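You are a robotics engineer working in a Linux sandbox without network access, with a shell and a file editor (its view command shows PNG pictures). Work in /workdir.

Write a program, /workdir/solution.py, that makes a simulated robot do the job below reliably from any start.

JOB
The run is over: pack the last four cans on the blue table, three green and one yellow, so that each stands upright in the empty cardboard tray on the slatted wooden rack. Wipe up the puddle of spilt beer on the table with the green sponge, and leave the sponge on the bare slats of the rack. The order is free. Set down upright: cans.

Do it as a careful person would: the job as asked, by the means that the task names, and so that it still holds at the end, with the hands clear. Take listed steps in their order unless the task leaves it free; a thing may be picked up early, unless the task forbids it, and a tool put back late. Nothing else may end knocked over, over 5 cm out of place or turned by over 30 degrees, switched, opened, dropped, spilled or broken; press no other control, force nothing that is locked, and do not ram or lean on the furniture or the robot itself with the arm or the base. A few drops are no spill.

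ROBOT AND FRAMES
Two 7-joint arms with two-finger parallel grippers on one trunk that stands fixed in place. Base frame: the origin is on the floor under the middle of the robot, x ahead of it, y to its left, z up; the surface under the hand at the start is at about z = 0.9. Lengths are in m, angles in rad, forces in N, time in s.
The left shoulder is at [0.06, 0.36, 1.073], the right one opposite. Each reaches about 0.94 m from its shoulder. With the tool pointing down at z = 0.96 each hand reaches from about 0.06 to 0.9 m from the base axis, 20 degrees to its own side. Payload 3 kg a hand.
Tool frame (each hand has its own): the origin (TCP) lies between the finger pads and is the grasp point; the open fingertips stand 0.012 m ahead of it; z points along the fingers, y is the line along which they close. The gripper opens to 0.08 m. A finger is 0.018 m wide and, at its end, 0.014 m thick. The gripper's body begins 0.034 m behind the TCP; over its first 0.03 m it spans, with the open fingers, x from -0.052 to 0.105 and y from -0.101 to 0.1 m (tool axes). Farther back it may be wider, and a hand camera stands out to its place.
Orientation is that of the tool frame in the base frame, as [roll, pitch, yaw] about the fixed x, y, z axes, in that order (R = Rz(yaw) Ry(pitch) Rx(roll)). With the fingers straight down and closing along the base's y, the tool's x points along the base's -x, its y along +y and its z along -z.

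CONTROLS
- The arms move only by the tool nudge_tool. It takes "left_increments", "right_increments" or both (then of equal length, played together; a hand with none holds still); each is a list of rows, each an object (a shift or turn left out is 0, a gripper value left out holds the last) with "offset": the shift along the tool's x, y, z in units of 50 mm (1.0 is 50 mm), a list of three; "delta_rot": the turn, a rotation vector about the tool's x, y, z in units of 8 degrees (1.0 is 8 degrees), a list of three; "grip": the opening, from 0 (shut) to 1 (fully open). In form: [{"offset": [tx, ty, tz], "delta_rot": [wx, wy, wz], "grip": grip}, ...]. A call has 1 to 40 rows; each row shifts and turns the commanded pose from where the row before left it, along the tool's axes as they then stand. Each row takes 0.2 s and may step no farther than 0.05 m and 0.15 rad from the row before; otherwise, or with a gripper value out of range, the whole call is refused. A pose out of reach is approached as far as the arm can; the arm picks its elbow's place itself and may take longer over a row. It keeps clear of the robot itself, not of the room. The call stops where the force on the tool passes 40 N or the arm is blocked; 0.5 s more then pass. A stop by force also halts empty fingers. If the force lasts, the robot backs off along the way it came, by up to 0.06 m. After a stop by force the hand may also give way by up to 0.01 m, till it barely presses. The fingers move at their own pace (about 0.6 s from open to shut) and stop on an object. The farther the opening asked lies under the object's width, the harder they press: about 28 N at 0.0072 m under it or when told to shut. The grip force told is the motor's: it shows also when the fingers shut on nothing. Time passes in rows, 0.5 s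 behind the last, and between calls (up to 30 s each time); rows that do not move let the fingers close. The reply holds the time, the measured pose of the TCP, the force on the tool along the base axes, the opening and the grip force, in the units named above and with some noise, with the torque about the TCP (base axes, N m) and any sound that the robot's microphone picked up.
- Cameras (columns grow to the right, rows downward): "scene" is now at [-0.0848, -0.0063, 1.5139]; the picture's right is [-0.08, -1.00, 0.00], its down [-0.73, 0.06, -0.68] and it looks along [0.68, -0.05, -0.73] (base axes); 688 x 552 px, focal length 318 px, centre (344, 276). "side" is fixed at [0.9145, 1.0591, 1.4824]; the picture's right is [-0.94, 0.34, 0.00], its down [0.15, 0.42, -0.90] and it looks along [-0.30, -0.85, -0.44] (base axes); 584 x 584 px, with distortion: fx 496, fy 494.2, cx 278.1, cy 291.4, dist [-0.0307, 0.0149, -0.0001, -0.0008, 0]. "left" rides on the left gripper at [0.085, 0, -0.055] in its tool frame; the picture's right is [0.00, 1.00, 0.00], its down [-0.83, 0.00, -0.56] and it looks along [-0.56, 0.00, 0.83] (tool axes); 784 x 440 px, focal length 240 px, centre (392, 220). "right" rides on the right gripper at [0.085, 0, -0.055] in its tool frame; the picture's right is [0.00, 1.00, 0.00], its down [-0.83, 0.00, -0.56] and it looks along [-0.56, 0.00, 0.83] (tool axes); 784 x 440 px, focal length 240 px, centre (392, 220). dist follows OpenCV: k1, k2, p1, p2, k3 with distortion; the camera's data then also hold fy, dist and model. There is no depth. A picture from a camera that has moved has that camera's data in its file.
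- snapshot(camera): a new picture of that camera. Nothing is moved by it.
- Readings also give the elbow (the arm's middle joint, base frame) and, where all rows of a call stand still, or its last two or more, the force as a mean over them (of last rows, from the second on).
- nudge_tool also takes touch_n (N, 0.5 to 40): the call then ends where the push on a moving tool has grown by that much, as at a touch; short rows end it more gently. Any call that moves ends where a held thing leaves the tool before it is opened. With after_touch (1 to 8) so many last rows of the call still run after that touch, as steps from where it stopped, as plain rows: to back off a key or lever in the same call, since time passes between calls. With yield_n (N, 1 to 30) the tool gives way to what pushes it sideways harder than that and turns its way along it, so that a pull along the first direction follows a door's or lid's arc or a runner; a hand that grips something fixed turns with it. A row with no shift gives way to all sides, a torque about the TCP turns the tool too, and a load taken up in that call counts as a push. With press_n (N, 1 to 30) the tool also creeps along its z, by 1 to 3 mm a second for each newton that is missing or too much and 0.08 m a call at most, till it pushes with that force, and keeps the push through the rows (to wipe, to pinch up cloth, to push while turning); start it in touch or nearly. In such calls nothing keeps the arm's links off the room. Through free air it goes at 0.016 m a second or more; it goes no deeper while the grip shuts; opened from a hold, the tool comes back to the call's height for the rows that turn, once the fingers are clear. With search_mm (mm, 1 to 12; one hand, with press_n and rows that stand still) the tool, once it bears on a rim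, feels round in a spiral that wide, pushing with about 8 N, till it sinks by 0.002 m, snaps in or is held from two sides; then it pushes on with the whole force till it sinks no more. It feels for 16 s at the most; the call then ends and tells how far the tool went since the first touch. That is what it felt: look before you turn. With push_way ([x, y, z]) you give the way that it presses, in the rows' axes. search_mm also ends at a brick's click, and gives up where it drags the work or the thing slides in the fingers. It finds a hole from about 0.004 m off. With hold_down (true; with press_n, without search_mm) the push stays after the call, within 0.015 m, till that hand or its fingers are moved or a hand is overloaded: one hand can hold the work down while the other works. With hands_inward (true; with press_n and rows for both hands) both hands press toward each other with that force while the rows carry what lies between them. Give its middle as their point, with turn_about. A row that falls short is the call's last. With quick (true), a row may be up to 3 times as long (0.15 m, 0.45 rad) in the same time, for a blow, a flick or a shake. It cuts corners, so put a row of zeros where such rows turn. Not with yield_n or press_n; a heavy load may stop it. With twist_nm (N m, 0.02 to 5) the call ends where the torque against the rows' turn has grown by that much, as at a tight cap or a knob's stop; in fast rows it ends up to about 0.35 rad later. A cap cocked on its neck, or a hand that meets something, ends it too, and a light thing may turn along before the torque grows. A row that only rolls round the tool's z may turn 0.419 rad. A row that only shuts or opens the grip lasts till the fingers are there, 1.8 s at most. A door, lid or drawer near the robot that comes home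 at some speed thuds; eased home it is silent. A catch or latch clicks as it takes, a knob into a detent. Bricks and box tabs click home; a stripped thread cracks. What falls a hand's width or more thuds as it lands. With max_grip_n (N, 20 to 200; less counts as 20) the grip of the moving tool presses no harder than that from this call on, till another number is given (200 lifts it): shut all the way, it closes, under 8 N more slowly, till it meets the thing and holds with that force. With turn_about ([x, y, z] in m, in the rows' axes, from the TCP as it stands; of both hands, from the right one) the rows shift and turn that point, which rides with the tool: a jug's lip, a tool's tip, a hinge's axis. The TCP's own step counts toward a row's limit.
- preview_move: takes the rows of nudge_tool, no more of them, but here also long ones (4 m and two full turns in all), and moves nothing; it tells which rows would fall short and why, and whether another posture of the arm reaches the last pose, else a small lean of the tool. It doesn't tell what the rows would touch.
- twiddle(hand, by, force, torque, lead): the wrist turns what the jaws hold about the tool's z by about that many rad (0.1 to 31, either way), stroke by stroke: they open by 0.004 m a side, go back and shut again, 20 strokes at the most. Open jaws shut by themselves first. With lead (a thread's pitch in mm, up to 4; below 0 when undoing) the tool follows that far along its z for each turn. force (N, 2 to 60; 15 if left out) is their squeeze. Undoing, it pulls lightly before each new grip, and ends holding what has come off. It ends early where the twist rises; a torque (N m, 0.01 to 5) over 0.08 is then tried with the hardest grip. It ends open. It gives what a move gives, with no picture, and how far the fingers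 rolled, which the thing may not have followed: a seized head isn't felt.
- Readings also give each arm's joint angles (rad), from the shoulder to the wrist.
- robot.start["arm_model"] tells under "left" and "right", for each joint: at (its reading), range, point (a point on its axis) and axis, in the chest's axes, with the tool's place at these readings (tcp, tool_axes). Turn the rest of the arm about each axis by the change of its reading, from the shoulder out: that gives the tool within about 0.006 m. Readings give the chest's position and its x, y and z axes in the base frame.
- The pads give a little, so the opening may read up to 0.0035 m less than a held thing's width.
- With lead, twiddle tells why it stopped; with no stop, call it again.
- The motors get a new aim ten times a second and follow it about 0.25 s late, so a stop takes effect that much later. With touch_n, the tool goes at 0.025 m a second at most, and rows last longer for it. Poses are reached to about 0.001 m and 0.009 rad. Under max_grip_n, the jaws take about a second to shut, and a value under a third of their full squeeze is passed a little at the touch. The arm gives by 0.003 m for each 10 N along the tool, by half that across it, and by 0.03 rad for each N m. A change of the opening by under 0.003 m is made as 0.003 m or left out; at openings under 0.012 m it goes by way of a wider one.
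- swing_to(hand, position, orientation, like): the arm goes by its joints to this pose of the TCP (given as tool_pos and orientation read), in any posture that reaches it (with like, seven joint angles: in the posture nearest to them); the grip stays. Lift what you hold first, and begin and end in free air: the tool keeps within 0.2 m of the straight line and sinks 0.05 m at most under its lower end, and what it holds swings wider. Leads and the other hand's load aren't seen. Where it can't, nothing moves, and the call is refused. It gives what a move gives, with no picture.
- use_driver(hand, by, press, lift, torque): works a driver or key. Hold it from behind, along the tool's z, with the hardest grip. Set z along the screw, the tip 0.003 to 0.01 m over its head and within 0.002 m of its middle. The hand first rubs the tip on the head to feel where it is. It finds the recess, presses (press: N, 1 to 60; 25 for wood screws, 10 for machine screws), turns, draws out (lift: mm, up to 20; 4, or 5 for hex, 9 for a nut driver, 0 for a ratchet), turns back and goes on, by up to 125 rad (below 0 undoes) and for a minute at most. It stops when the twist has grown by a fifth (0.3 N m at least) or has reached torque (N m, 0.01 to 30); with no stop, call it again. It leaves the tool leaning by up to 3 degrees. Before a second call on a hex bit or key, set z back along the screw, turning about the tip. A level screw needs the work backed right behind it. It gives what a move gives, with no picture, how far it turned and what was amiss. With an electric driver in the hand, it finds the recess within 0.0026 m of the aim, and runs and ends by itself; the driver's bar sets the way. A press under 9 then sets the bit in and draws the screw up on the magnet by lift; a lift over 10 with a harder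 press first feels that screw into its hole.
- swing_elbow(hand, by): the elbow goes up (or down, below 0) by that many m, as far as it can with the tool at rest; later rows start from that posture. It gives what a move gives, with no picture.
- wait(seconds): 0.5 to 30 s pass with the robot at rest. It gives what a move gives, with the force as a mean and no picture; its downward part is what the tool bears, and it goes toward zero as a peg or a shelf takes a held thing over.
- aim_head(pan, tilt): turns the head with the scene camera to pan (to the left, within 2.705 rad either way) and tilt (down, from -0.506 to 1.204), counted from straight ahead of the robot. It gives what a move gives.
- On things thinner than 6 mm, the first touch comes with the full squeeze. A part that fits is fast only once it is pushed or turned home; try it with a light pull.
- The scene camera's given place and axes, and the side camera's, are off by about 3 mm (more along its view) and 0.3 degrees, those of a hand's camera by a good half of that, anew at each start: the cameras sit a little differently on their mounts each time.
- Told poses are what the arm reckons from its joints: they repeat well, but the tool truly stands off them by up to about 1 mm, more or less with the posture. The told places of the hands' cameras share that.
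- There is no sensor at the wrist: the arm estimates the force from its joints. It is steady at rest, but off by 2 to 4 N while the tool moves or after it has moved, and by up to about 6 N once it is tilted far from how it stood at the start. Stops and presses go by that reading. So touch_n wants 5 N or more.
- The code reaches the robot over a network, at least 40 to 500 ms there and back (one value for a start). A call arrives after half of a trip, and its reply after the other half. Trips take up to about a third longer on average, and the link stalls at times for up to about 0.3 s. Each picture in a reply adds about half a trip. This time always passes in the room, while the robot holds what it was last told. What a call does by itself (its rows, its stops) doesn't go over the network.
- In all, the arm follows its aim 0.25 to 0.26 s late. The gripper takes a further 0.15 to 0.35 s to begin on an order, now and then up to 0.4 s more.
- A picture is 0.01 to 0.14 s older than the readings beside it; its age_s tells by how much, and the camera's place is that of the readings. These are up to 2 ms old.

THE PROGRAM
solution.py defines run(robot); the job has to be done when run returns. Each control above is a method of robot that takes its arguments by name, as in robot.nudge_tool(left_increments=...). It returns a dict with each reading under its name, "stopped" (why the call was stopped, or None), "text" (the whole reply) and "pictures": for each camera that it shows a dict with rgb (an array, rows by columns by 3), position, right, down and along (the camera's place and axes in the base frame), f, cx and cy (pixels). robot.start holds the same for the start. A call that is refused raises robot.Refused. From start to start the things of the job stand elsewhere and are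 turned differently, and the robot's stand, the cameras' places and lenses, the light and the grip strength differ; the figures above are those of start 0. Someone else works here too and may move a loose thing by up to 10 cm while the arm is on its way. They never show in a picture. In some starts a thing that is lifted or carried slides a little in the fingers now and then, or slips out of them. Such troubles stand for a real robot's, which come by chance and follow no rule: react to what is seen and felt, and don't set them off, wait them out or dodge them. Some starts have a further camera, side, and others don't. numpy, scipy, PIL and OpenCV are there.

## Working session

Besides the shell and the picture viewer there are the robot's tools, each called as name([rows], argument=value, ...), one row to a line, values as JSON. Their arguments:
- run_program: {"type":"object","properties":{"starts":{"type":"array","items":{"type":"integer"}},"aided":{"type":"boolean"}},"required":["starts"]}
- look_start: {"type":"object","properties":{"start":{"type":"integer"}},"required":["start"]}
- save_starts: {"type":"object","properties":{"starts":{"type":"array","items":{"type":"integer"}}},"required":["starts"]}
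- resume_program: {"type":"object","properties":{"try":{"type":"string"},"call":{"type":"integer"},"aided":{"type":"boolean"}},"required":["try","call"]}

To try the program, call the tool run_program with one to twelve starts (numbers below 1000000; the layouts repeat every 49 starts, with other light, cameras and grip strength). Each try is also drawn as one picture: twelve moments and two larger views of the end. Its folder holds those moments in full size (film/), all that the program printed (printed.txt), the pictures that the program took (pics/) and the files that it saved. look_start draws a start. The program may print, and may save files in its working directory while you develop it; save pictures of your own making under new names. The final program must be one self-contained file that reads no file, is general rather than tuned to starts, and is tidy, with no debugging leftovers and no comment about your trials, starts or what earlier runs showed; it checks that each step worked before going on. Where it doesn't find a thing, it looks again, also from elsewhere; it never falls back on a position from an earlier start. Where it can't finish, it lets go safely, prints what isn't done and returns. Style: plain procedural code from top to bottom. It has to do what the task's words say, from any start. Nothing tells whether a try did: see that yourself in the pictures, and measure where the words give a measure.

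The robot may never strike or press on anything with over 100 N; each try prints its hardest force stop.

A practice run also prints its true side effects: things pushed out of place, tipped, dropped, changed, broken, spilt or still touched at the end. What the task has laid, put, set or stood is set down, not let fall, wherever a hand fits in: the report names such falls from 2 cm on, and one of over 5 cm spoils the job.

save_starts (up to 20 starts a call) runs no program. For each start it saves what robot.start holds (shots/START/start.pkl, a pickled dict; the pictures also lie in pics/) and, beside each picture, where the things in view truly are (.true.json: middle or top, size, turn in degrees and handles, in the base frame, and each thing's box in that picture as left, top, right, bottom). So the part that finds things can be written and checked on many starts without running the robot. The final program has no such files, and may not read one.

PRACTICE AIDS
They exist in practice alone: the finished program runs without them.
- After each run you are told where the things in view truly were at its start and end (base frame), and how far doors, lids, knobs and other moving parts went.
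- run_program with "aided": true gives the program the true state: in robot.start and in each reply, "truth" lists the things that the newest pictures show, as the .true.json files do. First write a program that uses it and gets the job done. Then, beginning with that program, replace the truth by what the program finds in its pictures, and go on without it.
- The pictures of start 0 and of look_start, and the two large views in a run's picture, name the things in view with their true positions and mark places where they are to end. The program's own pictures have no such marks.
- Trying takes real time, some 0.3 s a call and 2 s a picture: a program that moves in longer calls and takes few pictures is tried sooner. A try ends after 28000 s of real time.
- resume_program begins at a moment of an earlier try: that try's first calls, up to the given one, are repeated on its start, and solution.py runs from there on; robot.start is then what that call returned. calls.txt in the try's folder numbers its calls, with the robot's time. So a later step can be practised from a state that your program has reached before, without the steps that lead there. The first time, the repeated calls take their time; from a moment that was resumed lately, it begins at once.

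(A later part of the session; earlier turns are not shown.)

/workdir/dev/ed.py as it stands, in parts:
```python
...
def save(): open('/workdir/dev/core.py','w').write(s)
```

View /workdir/dev/final_a.png

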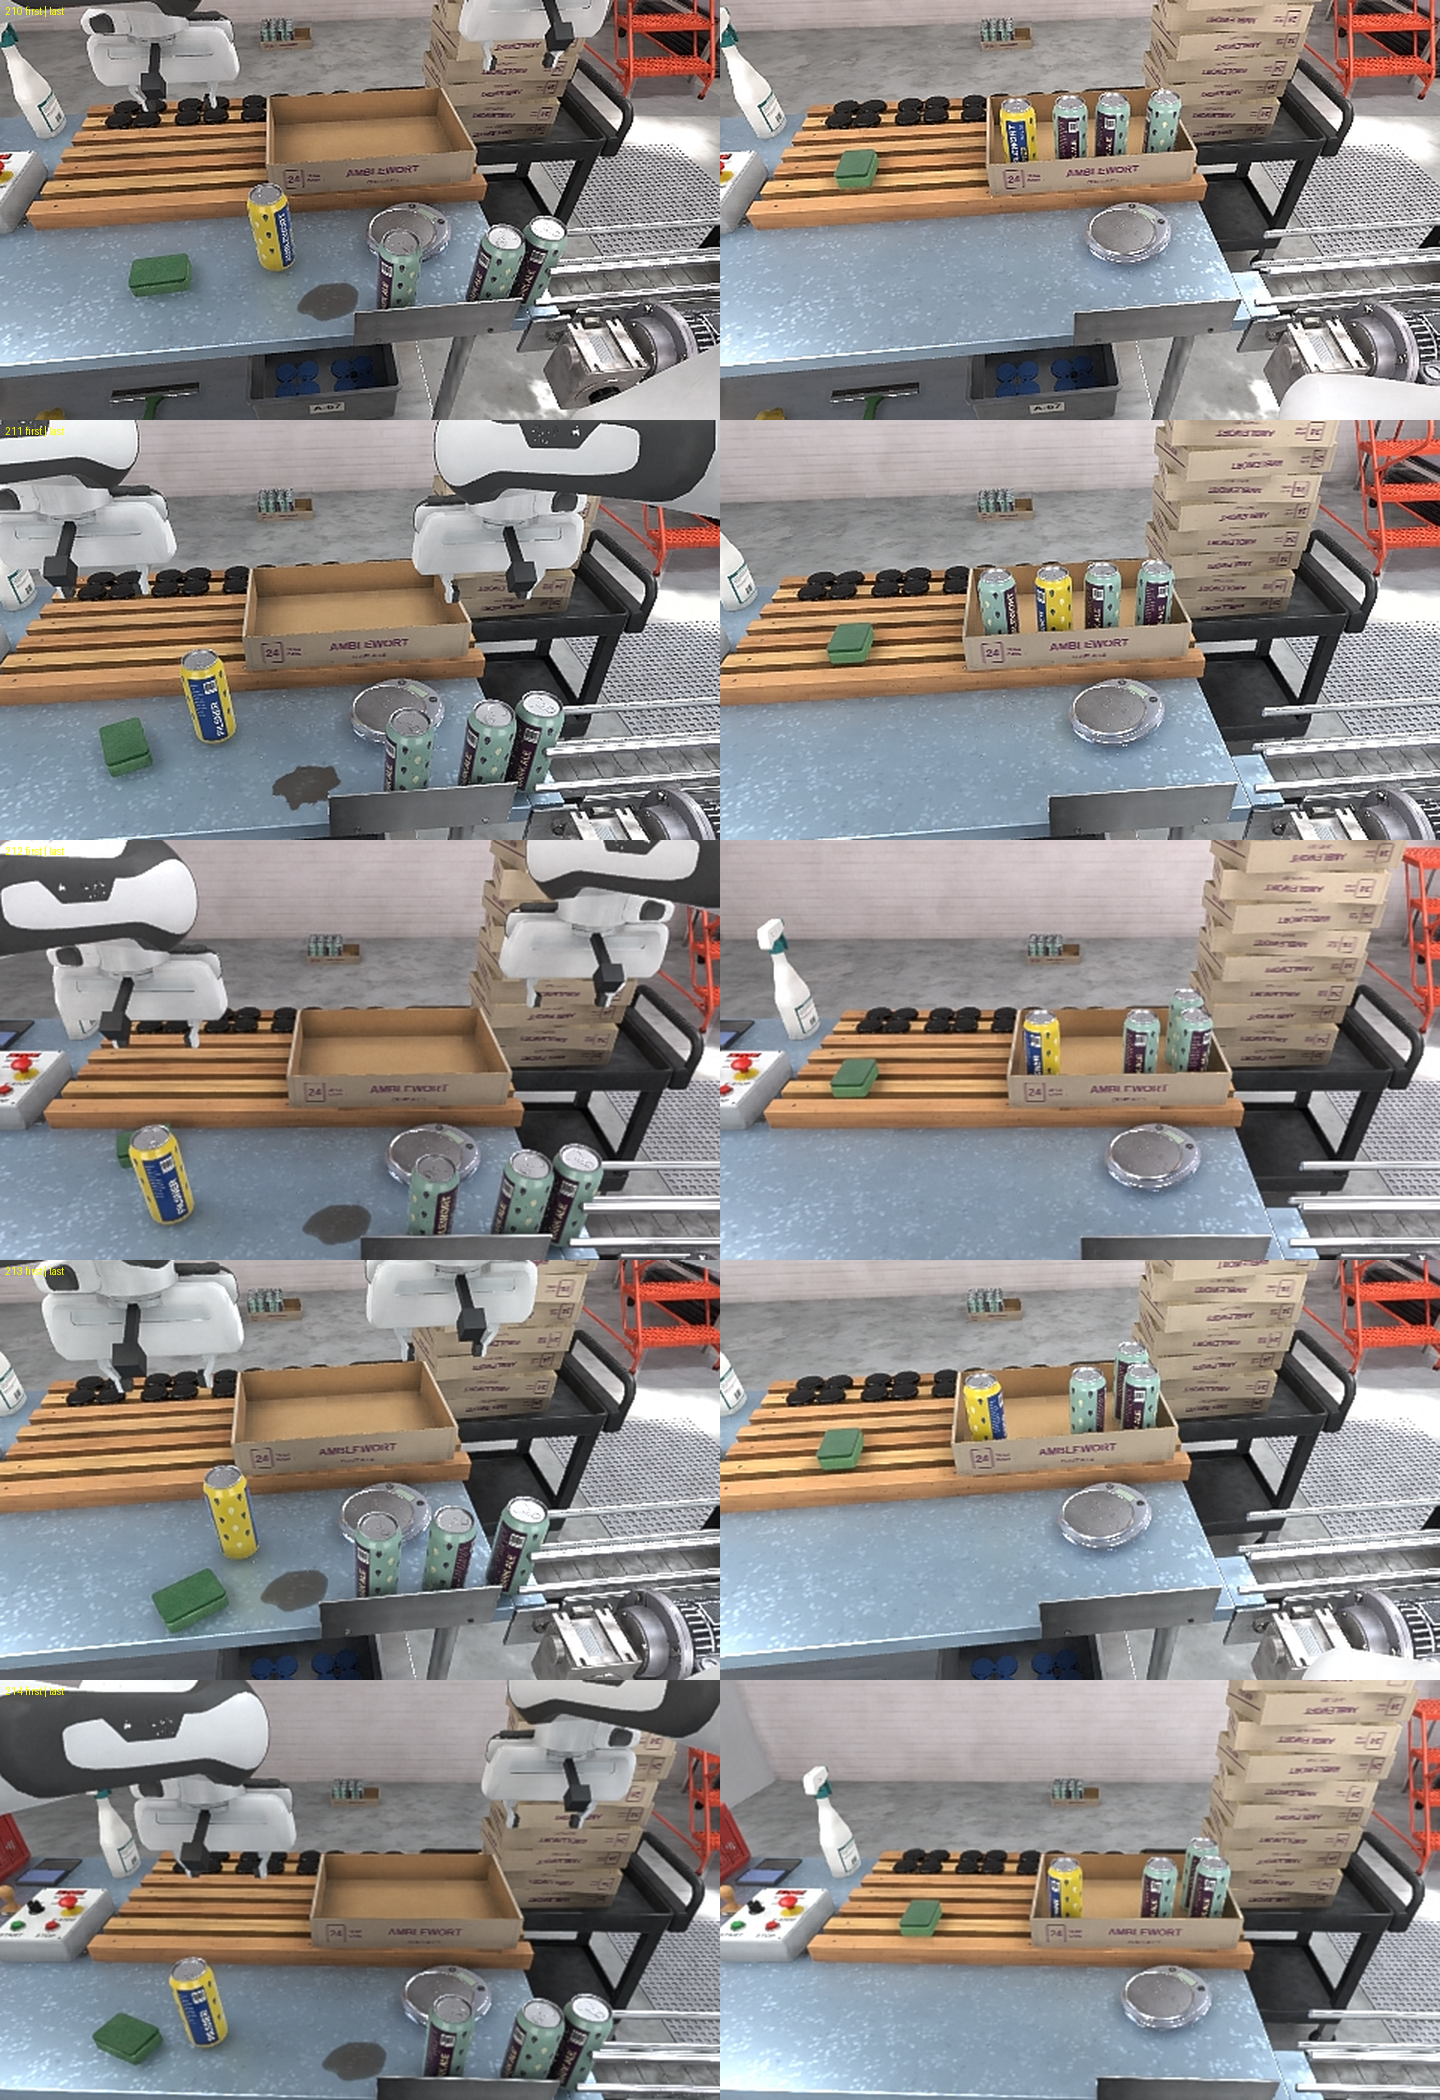

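View /workdir/dev/final_b.png

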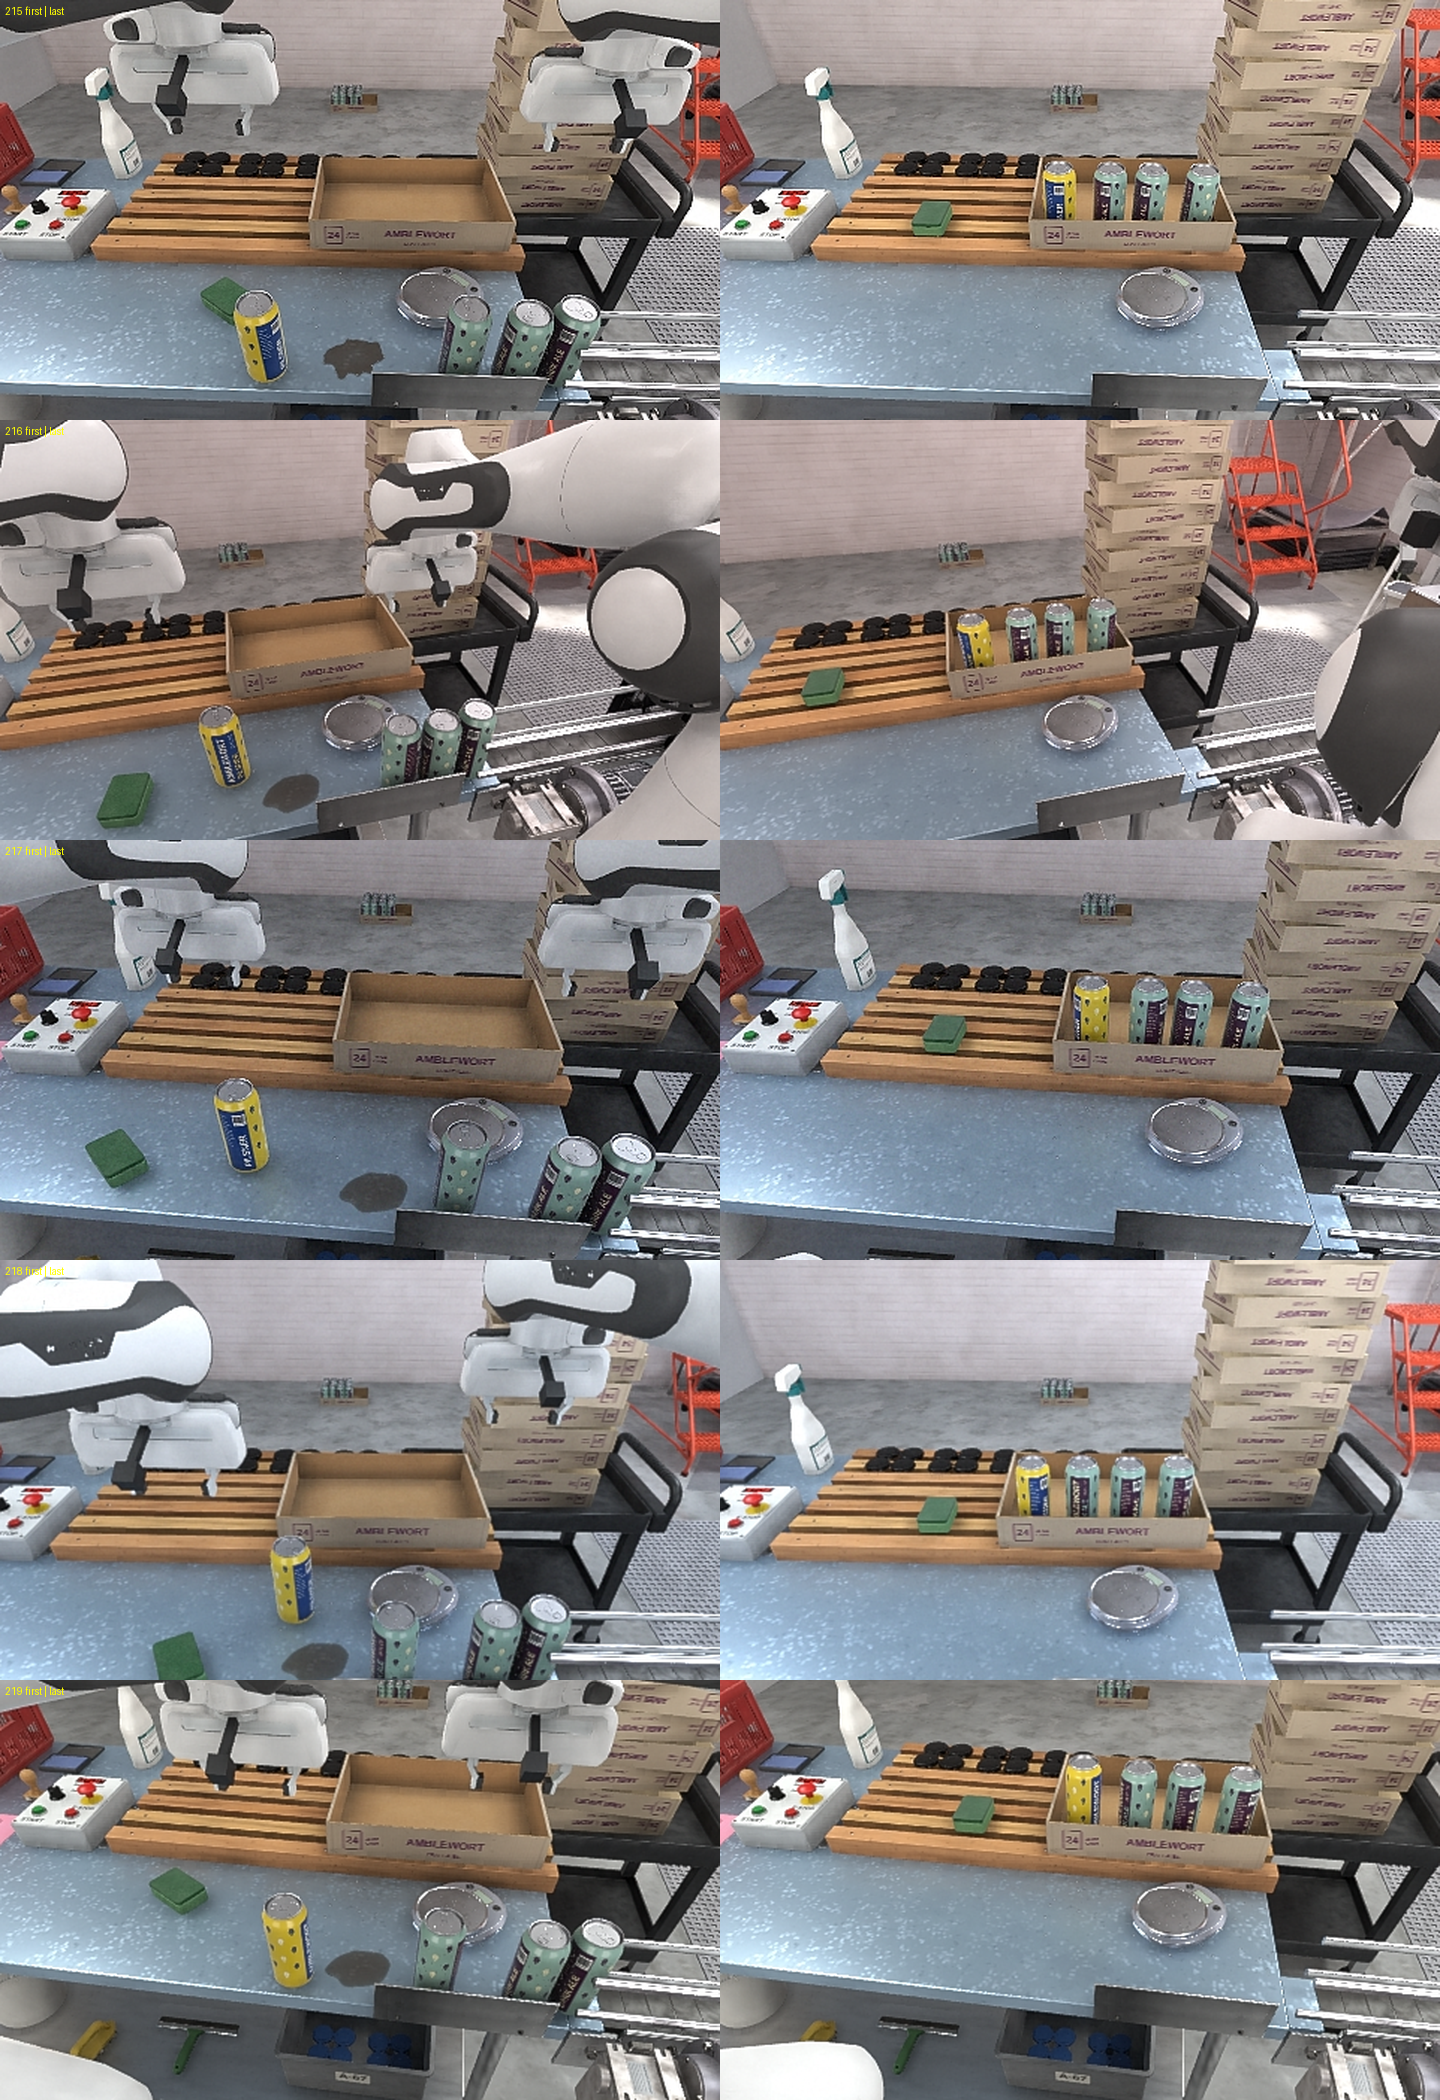

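```bash
cd /workdir; python - <<'E'
from PIL import Image, ImageDraw
import glob, os
for s in (211,217):
    fs=sorted(glob.glob(f'/workdir/runs/029_start{s}/pics/*_scene.png'))
    ims=[]
    for f in fs[1:]:
        im=Image.open(f).convert('RGB'); w,h=im.size
        im=im.crop((int(.15*w),int(.22*h),int(.85*w),int(.68*h))).resize((360,190),Image.LANCZOS)
        ImageDraw.Draw(im).text((4,4),os.path.basename(f)[:3],fill=(255,0,0)); ims.append(im)
    m=Image.new('RGB',(1440,190*((len(ims)+3)//4)))
    for i,im in enumerate(ims): m.paste(im,(360*(i%4),190*(i//4)))
    m.save(f'/workdir/dev/seq_{s}.png'); print(s,len(ims))
E
for s in 210 216; do awk '{print $4}' runs/029_start$s/calls.txt > /tmp/c$s; done; diff /tmp/c210 /tmp/c216; ls runs/029_start216/pics | grep png | tr '\n' ' '
```

```text
211 17
217 20
3a4
> nudge_tool
000_left.png 000_right.png 000_scene.png 000_side.png 008_scene.png 011_right.png 015_scene.png 018_right.png 020_right.png 037_scene.png 038_scene.png 040_right.png 043_right.png 060_scene.png 061_scene.png 063_left.png 066_left.png 082_scene.png 083_scene.png 085_right.png 087_right.png 103_scene.png 104_scene.png 105_scene.png 106_scene.png 107_scene.png 109_left.png 130_scene.png 131_scene.png 
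```

View /workdir/dev/seq_211.png

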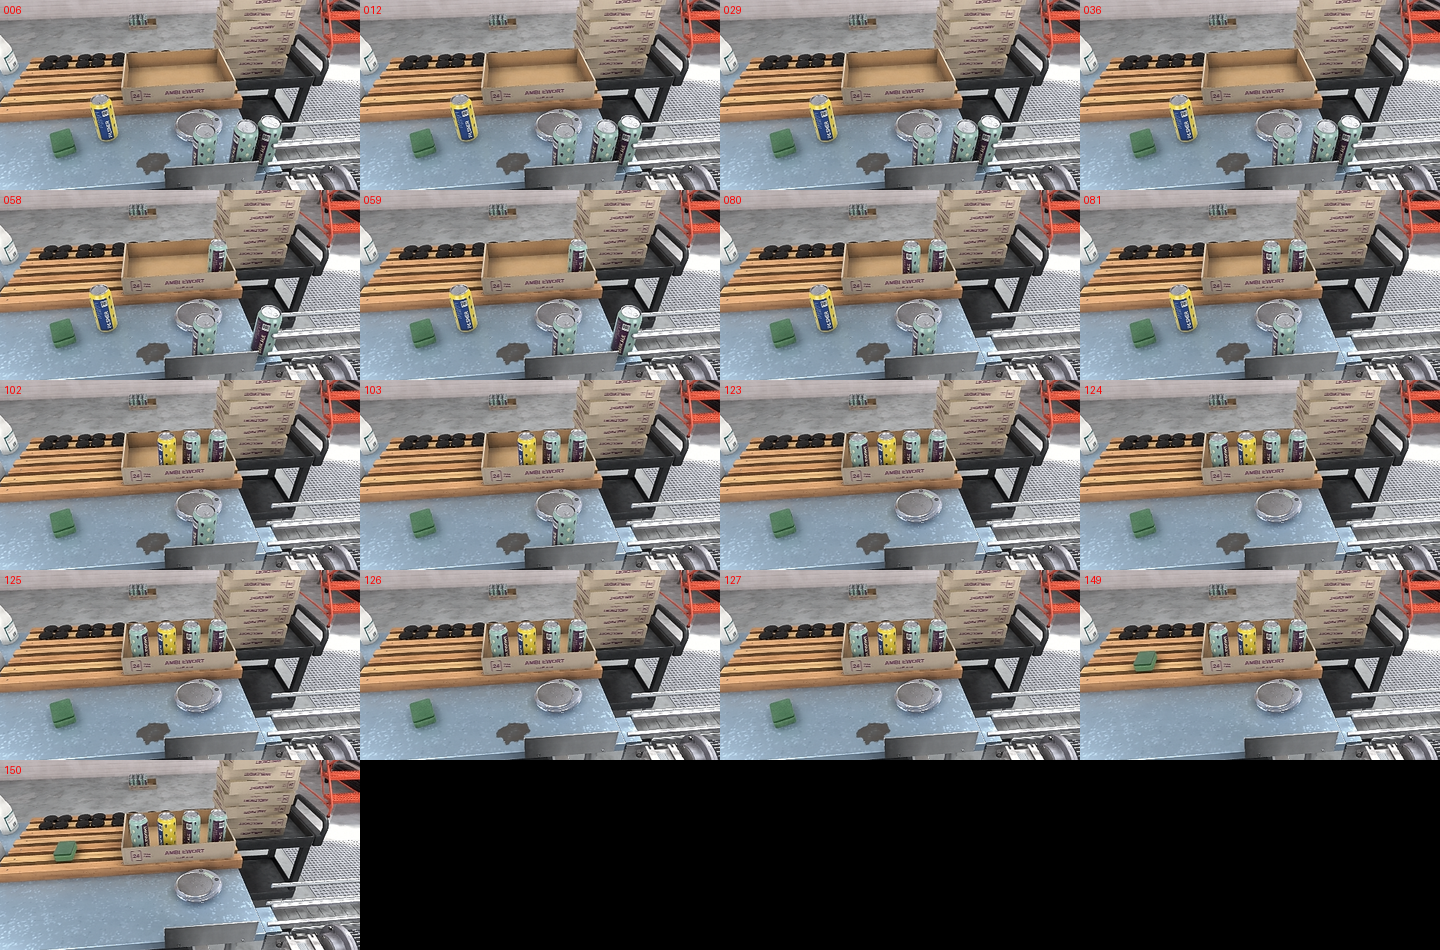

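View /workdir/dev/seq_217.png

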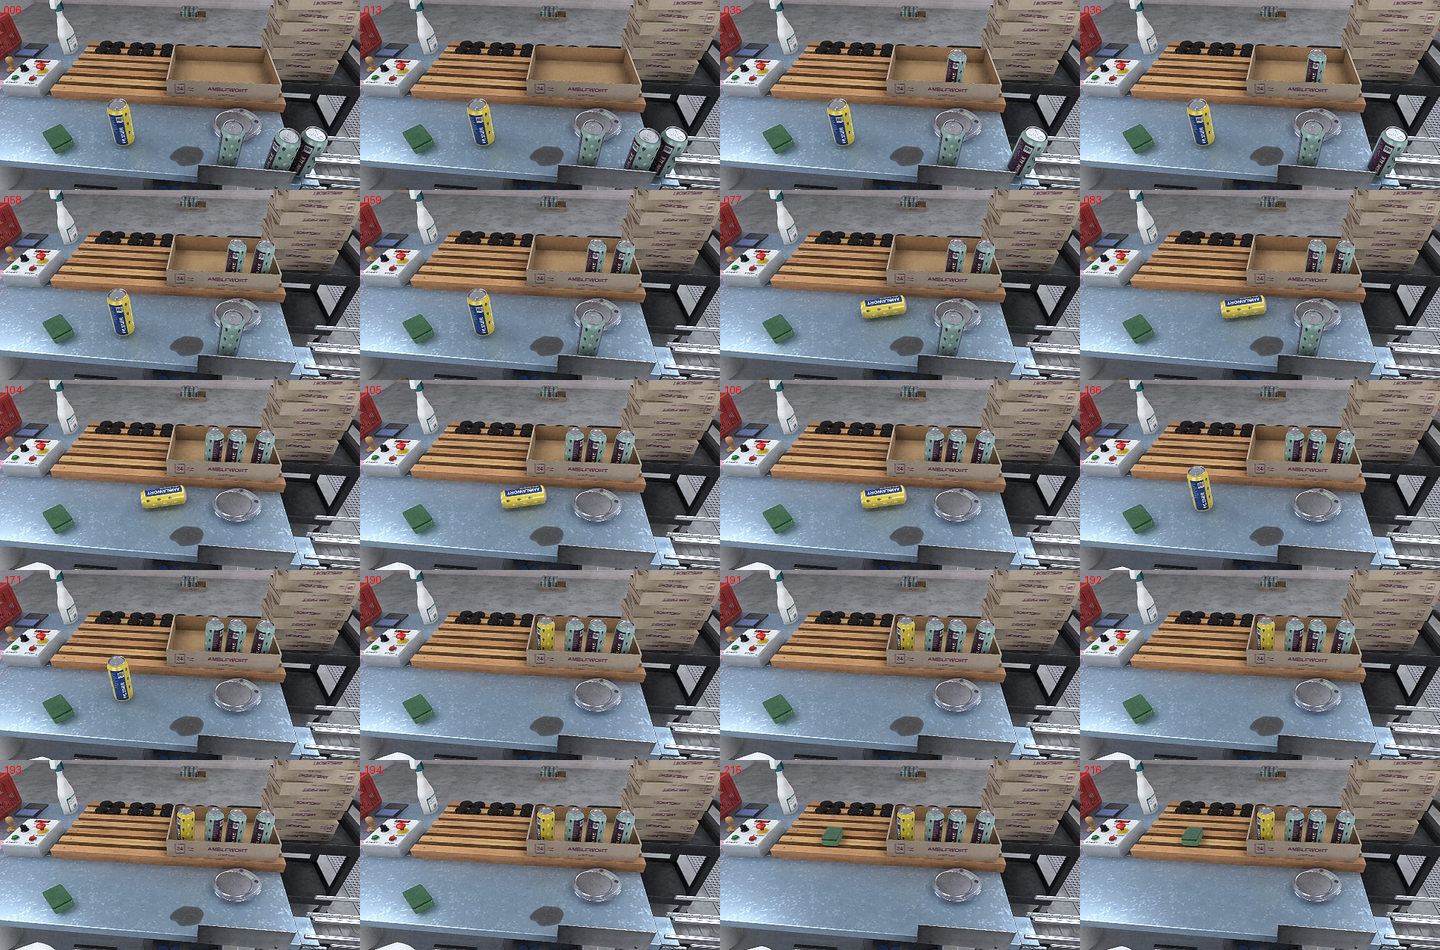

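```bash
cd /workdir; sed -n 10,48p runs/029_start211/calls.txt | tr '\n' ';'; echo; echo; sed -n 10,32p runs/029_start210/calls.txt | tr '\n' ';'; echo; echo; sed -n 48,68p runs/029_start217/calls.txt | tr '\n' ';'; echo; ls runs/029_start211/film runs/029_start217/film | tr '\n' ' '; cmp solution.py runs/029_start210/solution.py && echo "solution.py is the tested file"
```

```text
10 18.3 s snapshot;11 24.0 s nudge_tool;12 24.1 s snapshot;13 25.9 s nudge_tool;14 25.9 s snapshot;15 26.1 s preview_move;16 26.8 s nudge_tool;17 29.6 s nudge_tool;18 31.3 s nudge_tool;19 33.0 s nudge_tool;20 34.3 s nudge_tool;21 35.5 s nudge_tool;22 38.1 s nudge_tool;23 39.0 s swing_elbow;24 39.0 s snapshot;25 44.4 s nudge_tool;26 44.4 s snapshot;27 48.8 s nudge_tool;28 49.7 s swing_elbow;29 49.9 s snapshot;30 54.5 s nudge_tool;31 54.5 s snapshot;32 56.4 s nudge_tool;33 56.4 s snapshot;34 56.6 s preview_move;35 57.3 s nudge_tool;36 60.1 s nudge_tool;37 61.8 s nudge_tool;38 65.8 s nudge_tool;39 67.2 s nudge_tool;40 71.1 s nudge_tool;41 73.8 s nudge_tool;42 74.9 s nudge_tool;43 77.1 s nudge_tool;44 80.2 s nudge_tool;45 81.1 s swing_elbow;46 81.2 s snapshot;47 81.5 s snapshot;48 84.4 s nudge_tool;

10 20.7 s snapshot;11 28.4 s nudge_tool;12 28.6 s snapshot;13 30.7 s nudge_tool;14 30.9 s snapshot;15 31.2 s preview_move;16 32.1 s nudge_tool;17 35.0 s nudge_tool;18 36.8 s nudge_tool;19 40.7 s nudge_tool;20 42.2 s nudge_tool;21 46.3 s nudge_tool;22 49.3 s nudge_tool;23 50.6 s nudge_tool;24 53.0 s nudge_tool;25 55.8 s nudge_tool;26 56.8 s swing_elbow;27 57.0 s snapshot;28 57.5 s snapshot;29 61.2 s nudge_tool;30 61.4 s snapshot;31 62.7 s nudge_tool;32 62.9 s snapshot;

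48 96.2 s snapshot;49 97.6 s nudge_tool;50 97.8 s snapshot;51 98.2 s preview_move;52 99.2 s nudge_tool;53 102.1 s nudge_tool;54 104.0 s nudge_tool;55 107.9 s nudge_tool;56 109.5 s nudge_tool;57 110.8 s nudge_tool;58 116.1 s nudge_tool;59 117.2 s swing_elbow;60 117.5 s snapshot;61 123.0 s nudge_tool;62 123.3 s snapshot;63 127.7 s nudge_tool;64 128.8 s swing_elbow;65 129.1 s snapshot;66 134.3 s nudge_tool;67 134.6 s snapshot;68 136.7 s nudge_tool;
runs/029_start211/film: 00_0s.png 01_18s.png 02_39s.png 03_56s.png 04_80s.png 05_95s.png 06_113s.png 07_143s.png 08_165s.png 09_177s.png 10_198s.png 11_216s.png  runs/029_start217/film: 00_0s.png 01_28s.png 02_59s.png 03_92s.png 04_117s.png 05_167s.png 06_179s.png 07_251s.png 08_341s.png 09_344s.png 10_387s.png 11_389s.png solution.py is the tested file
```

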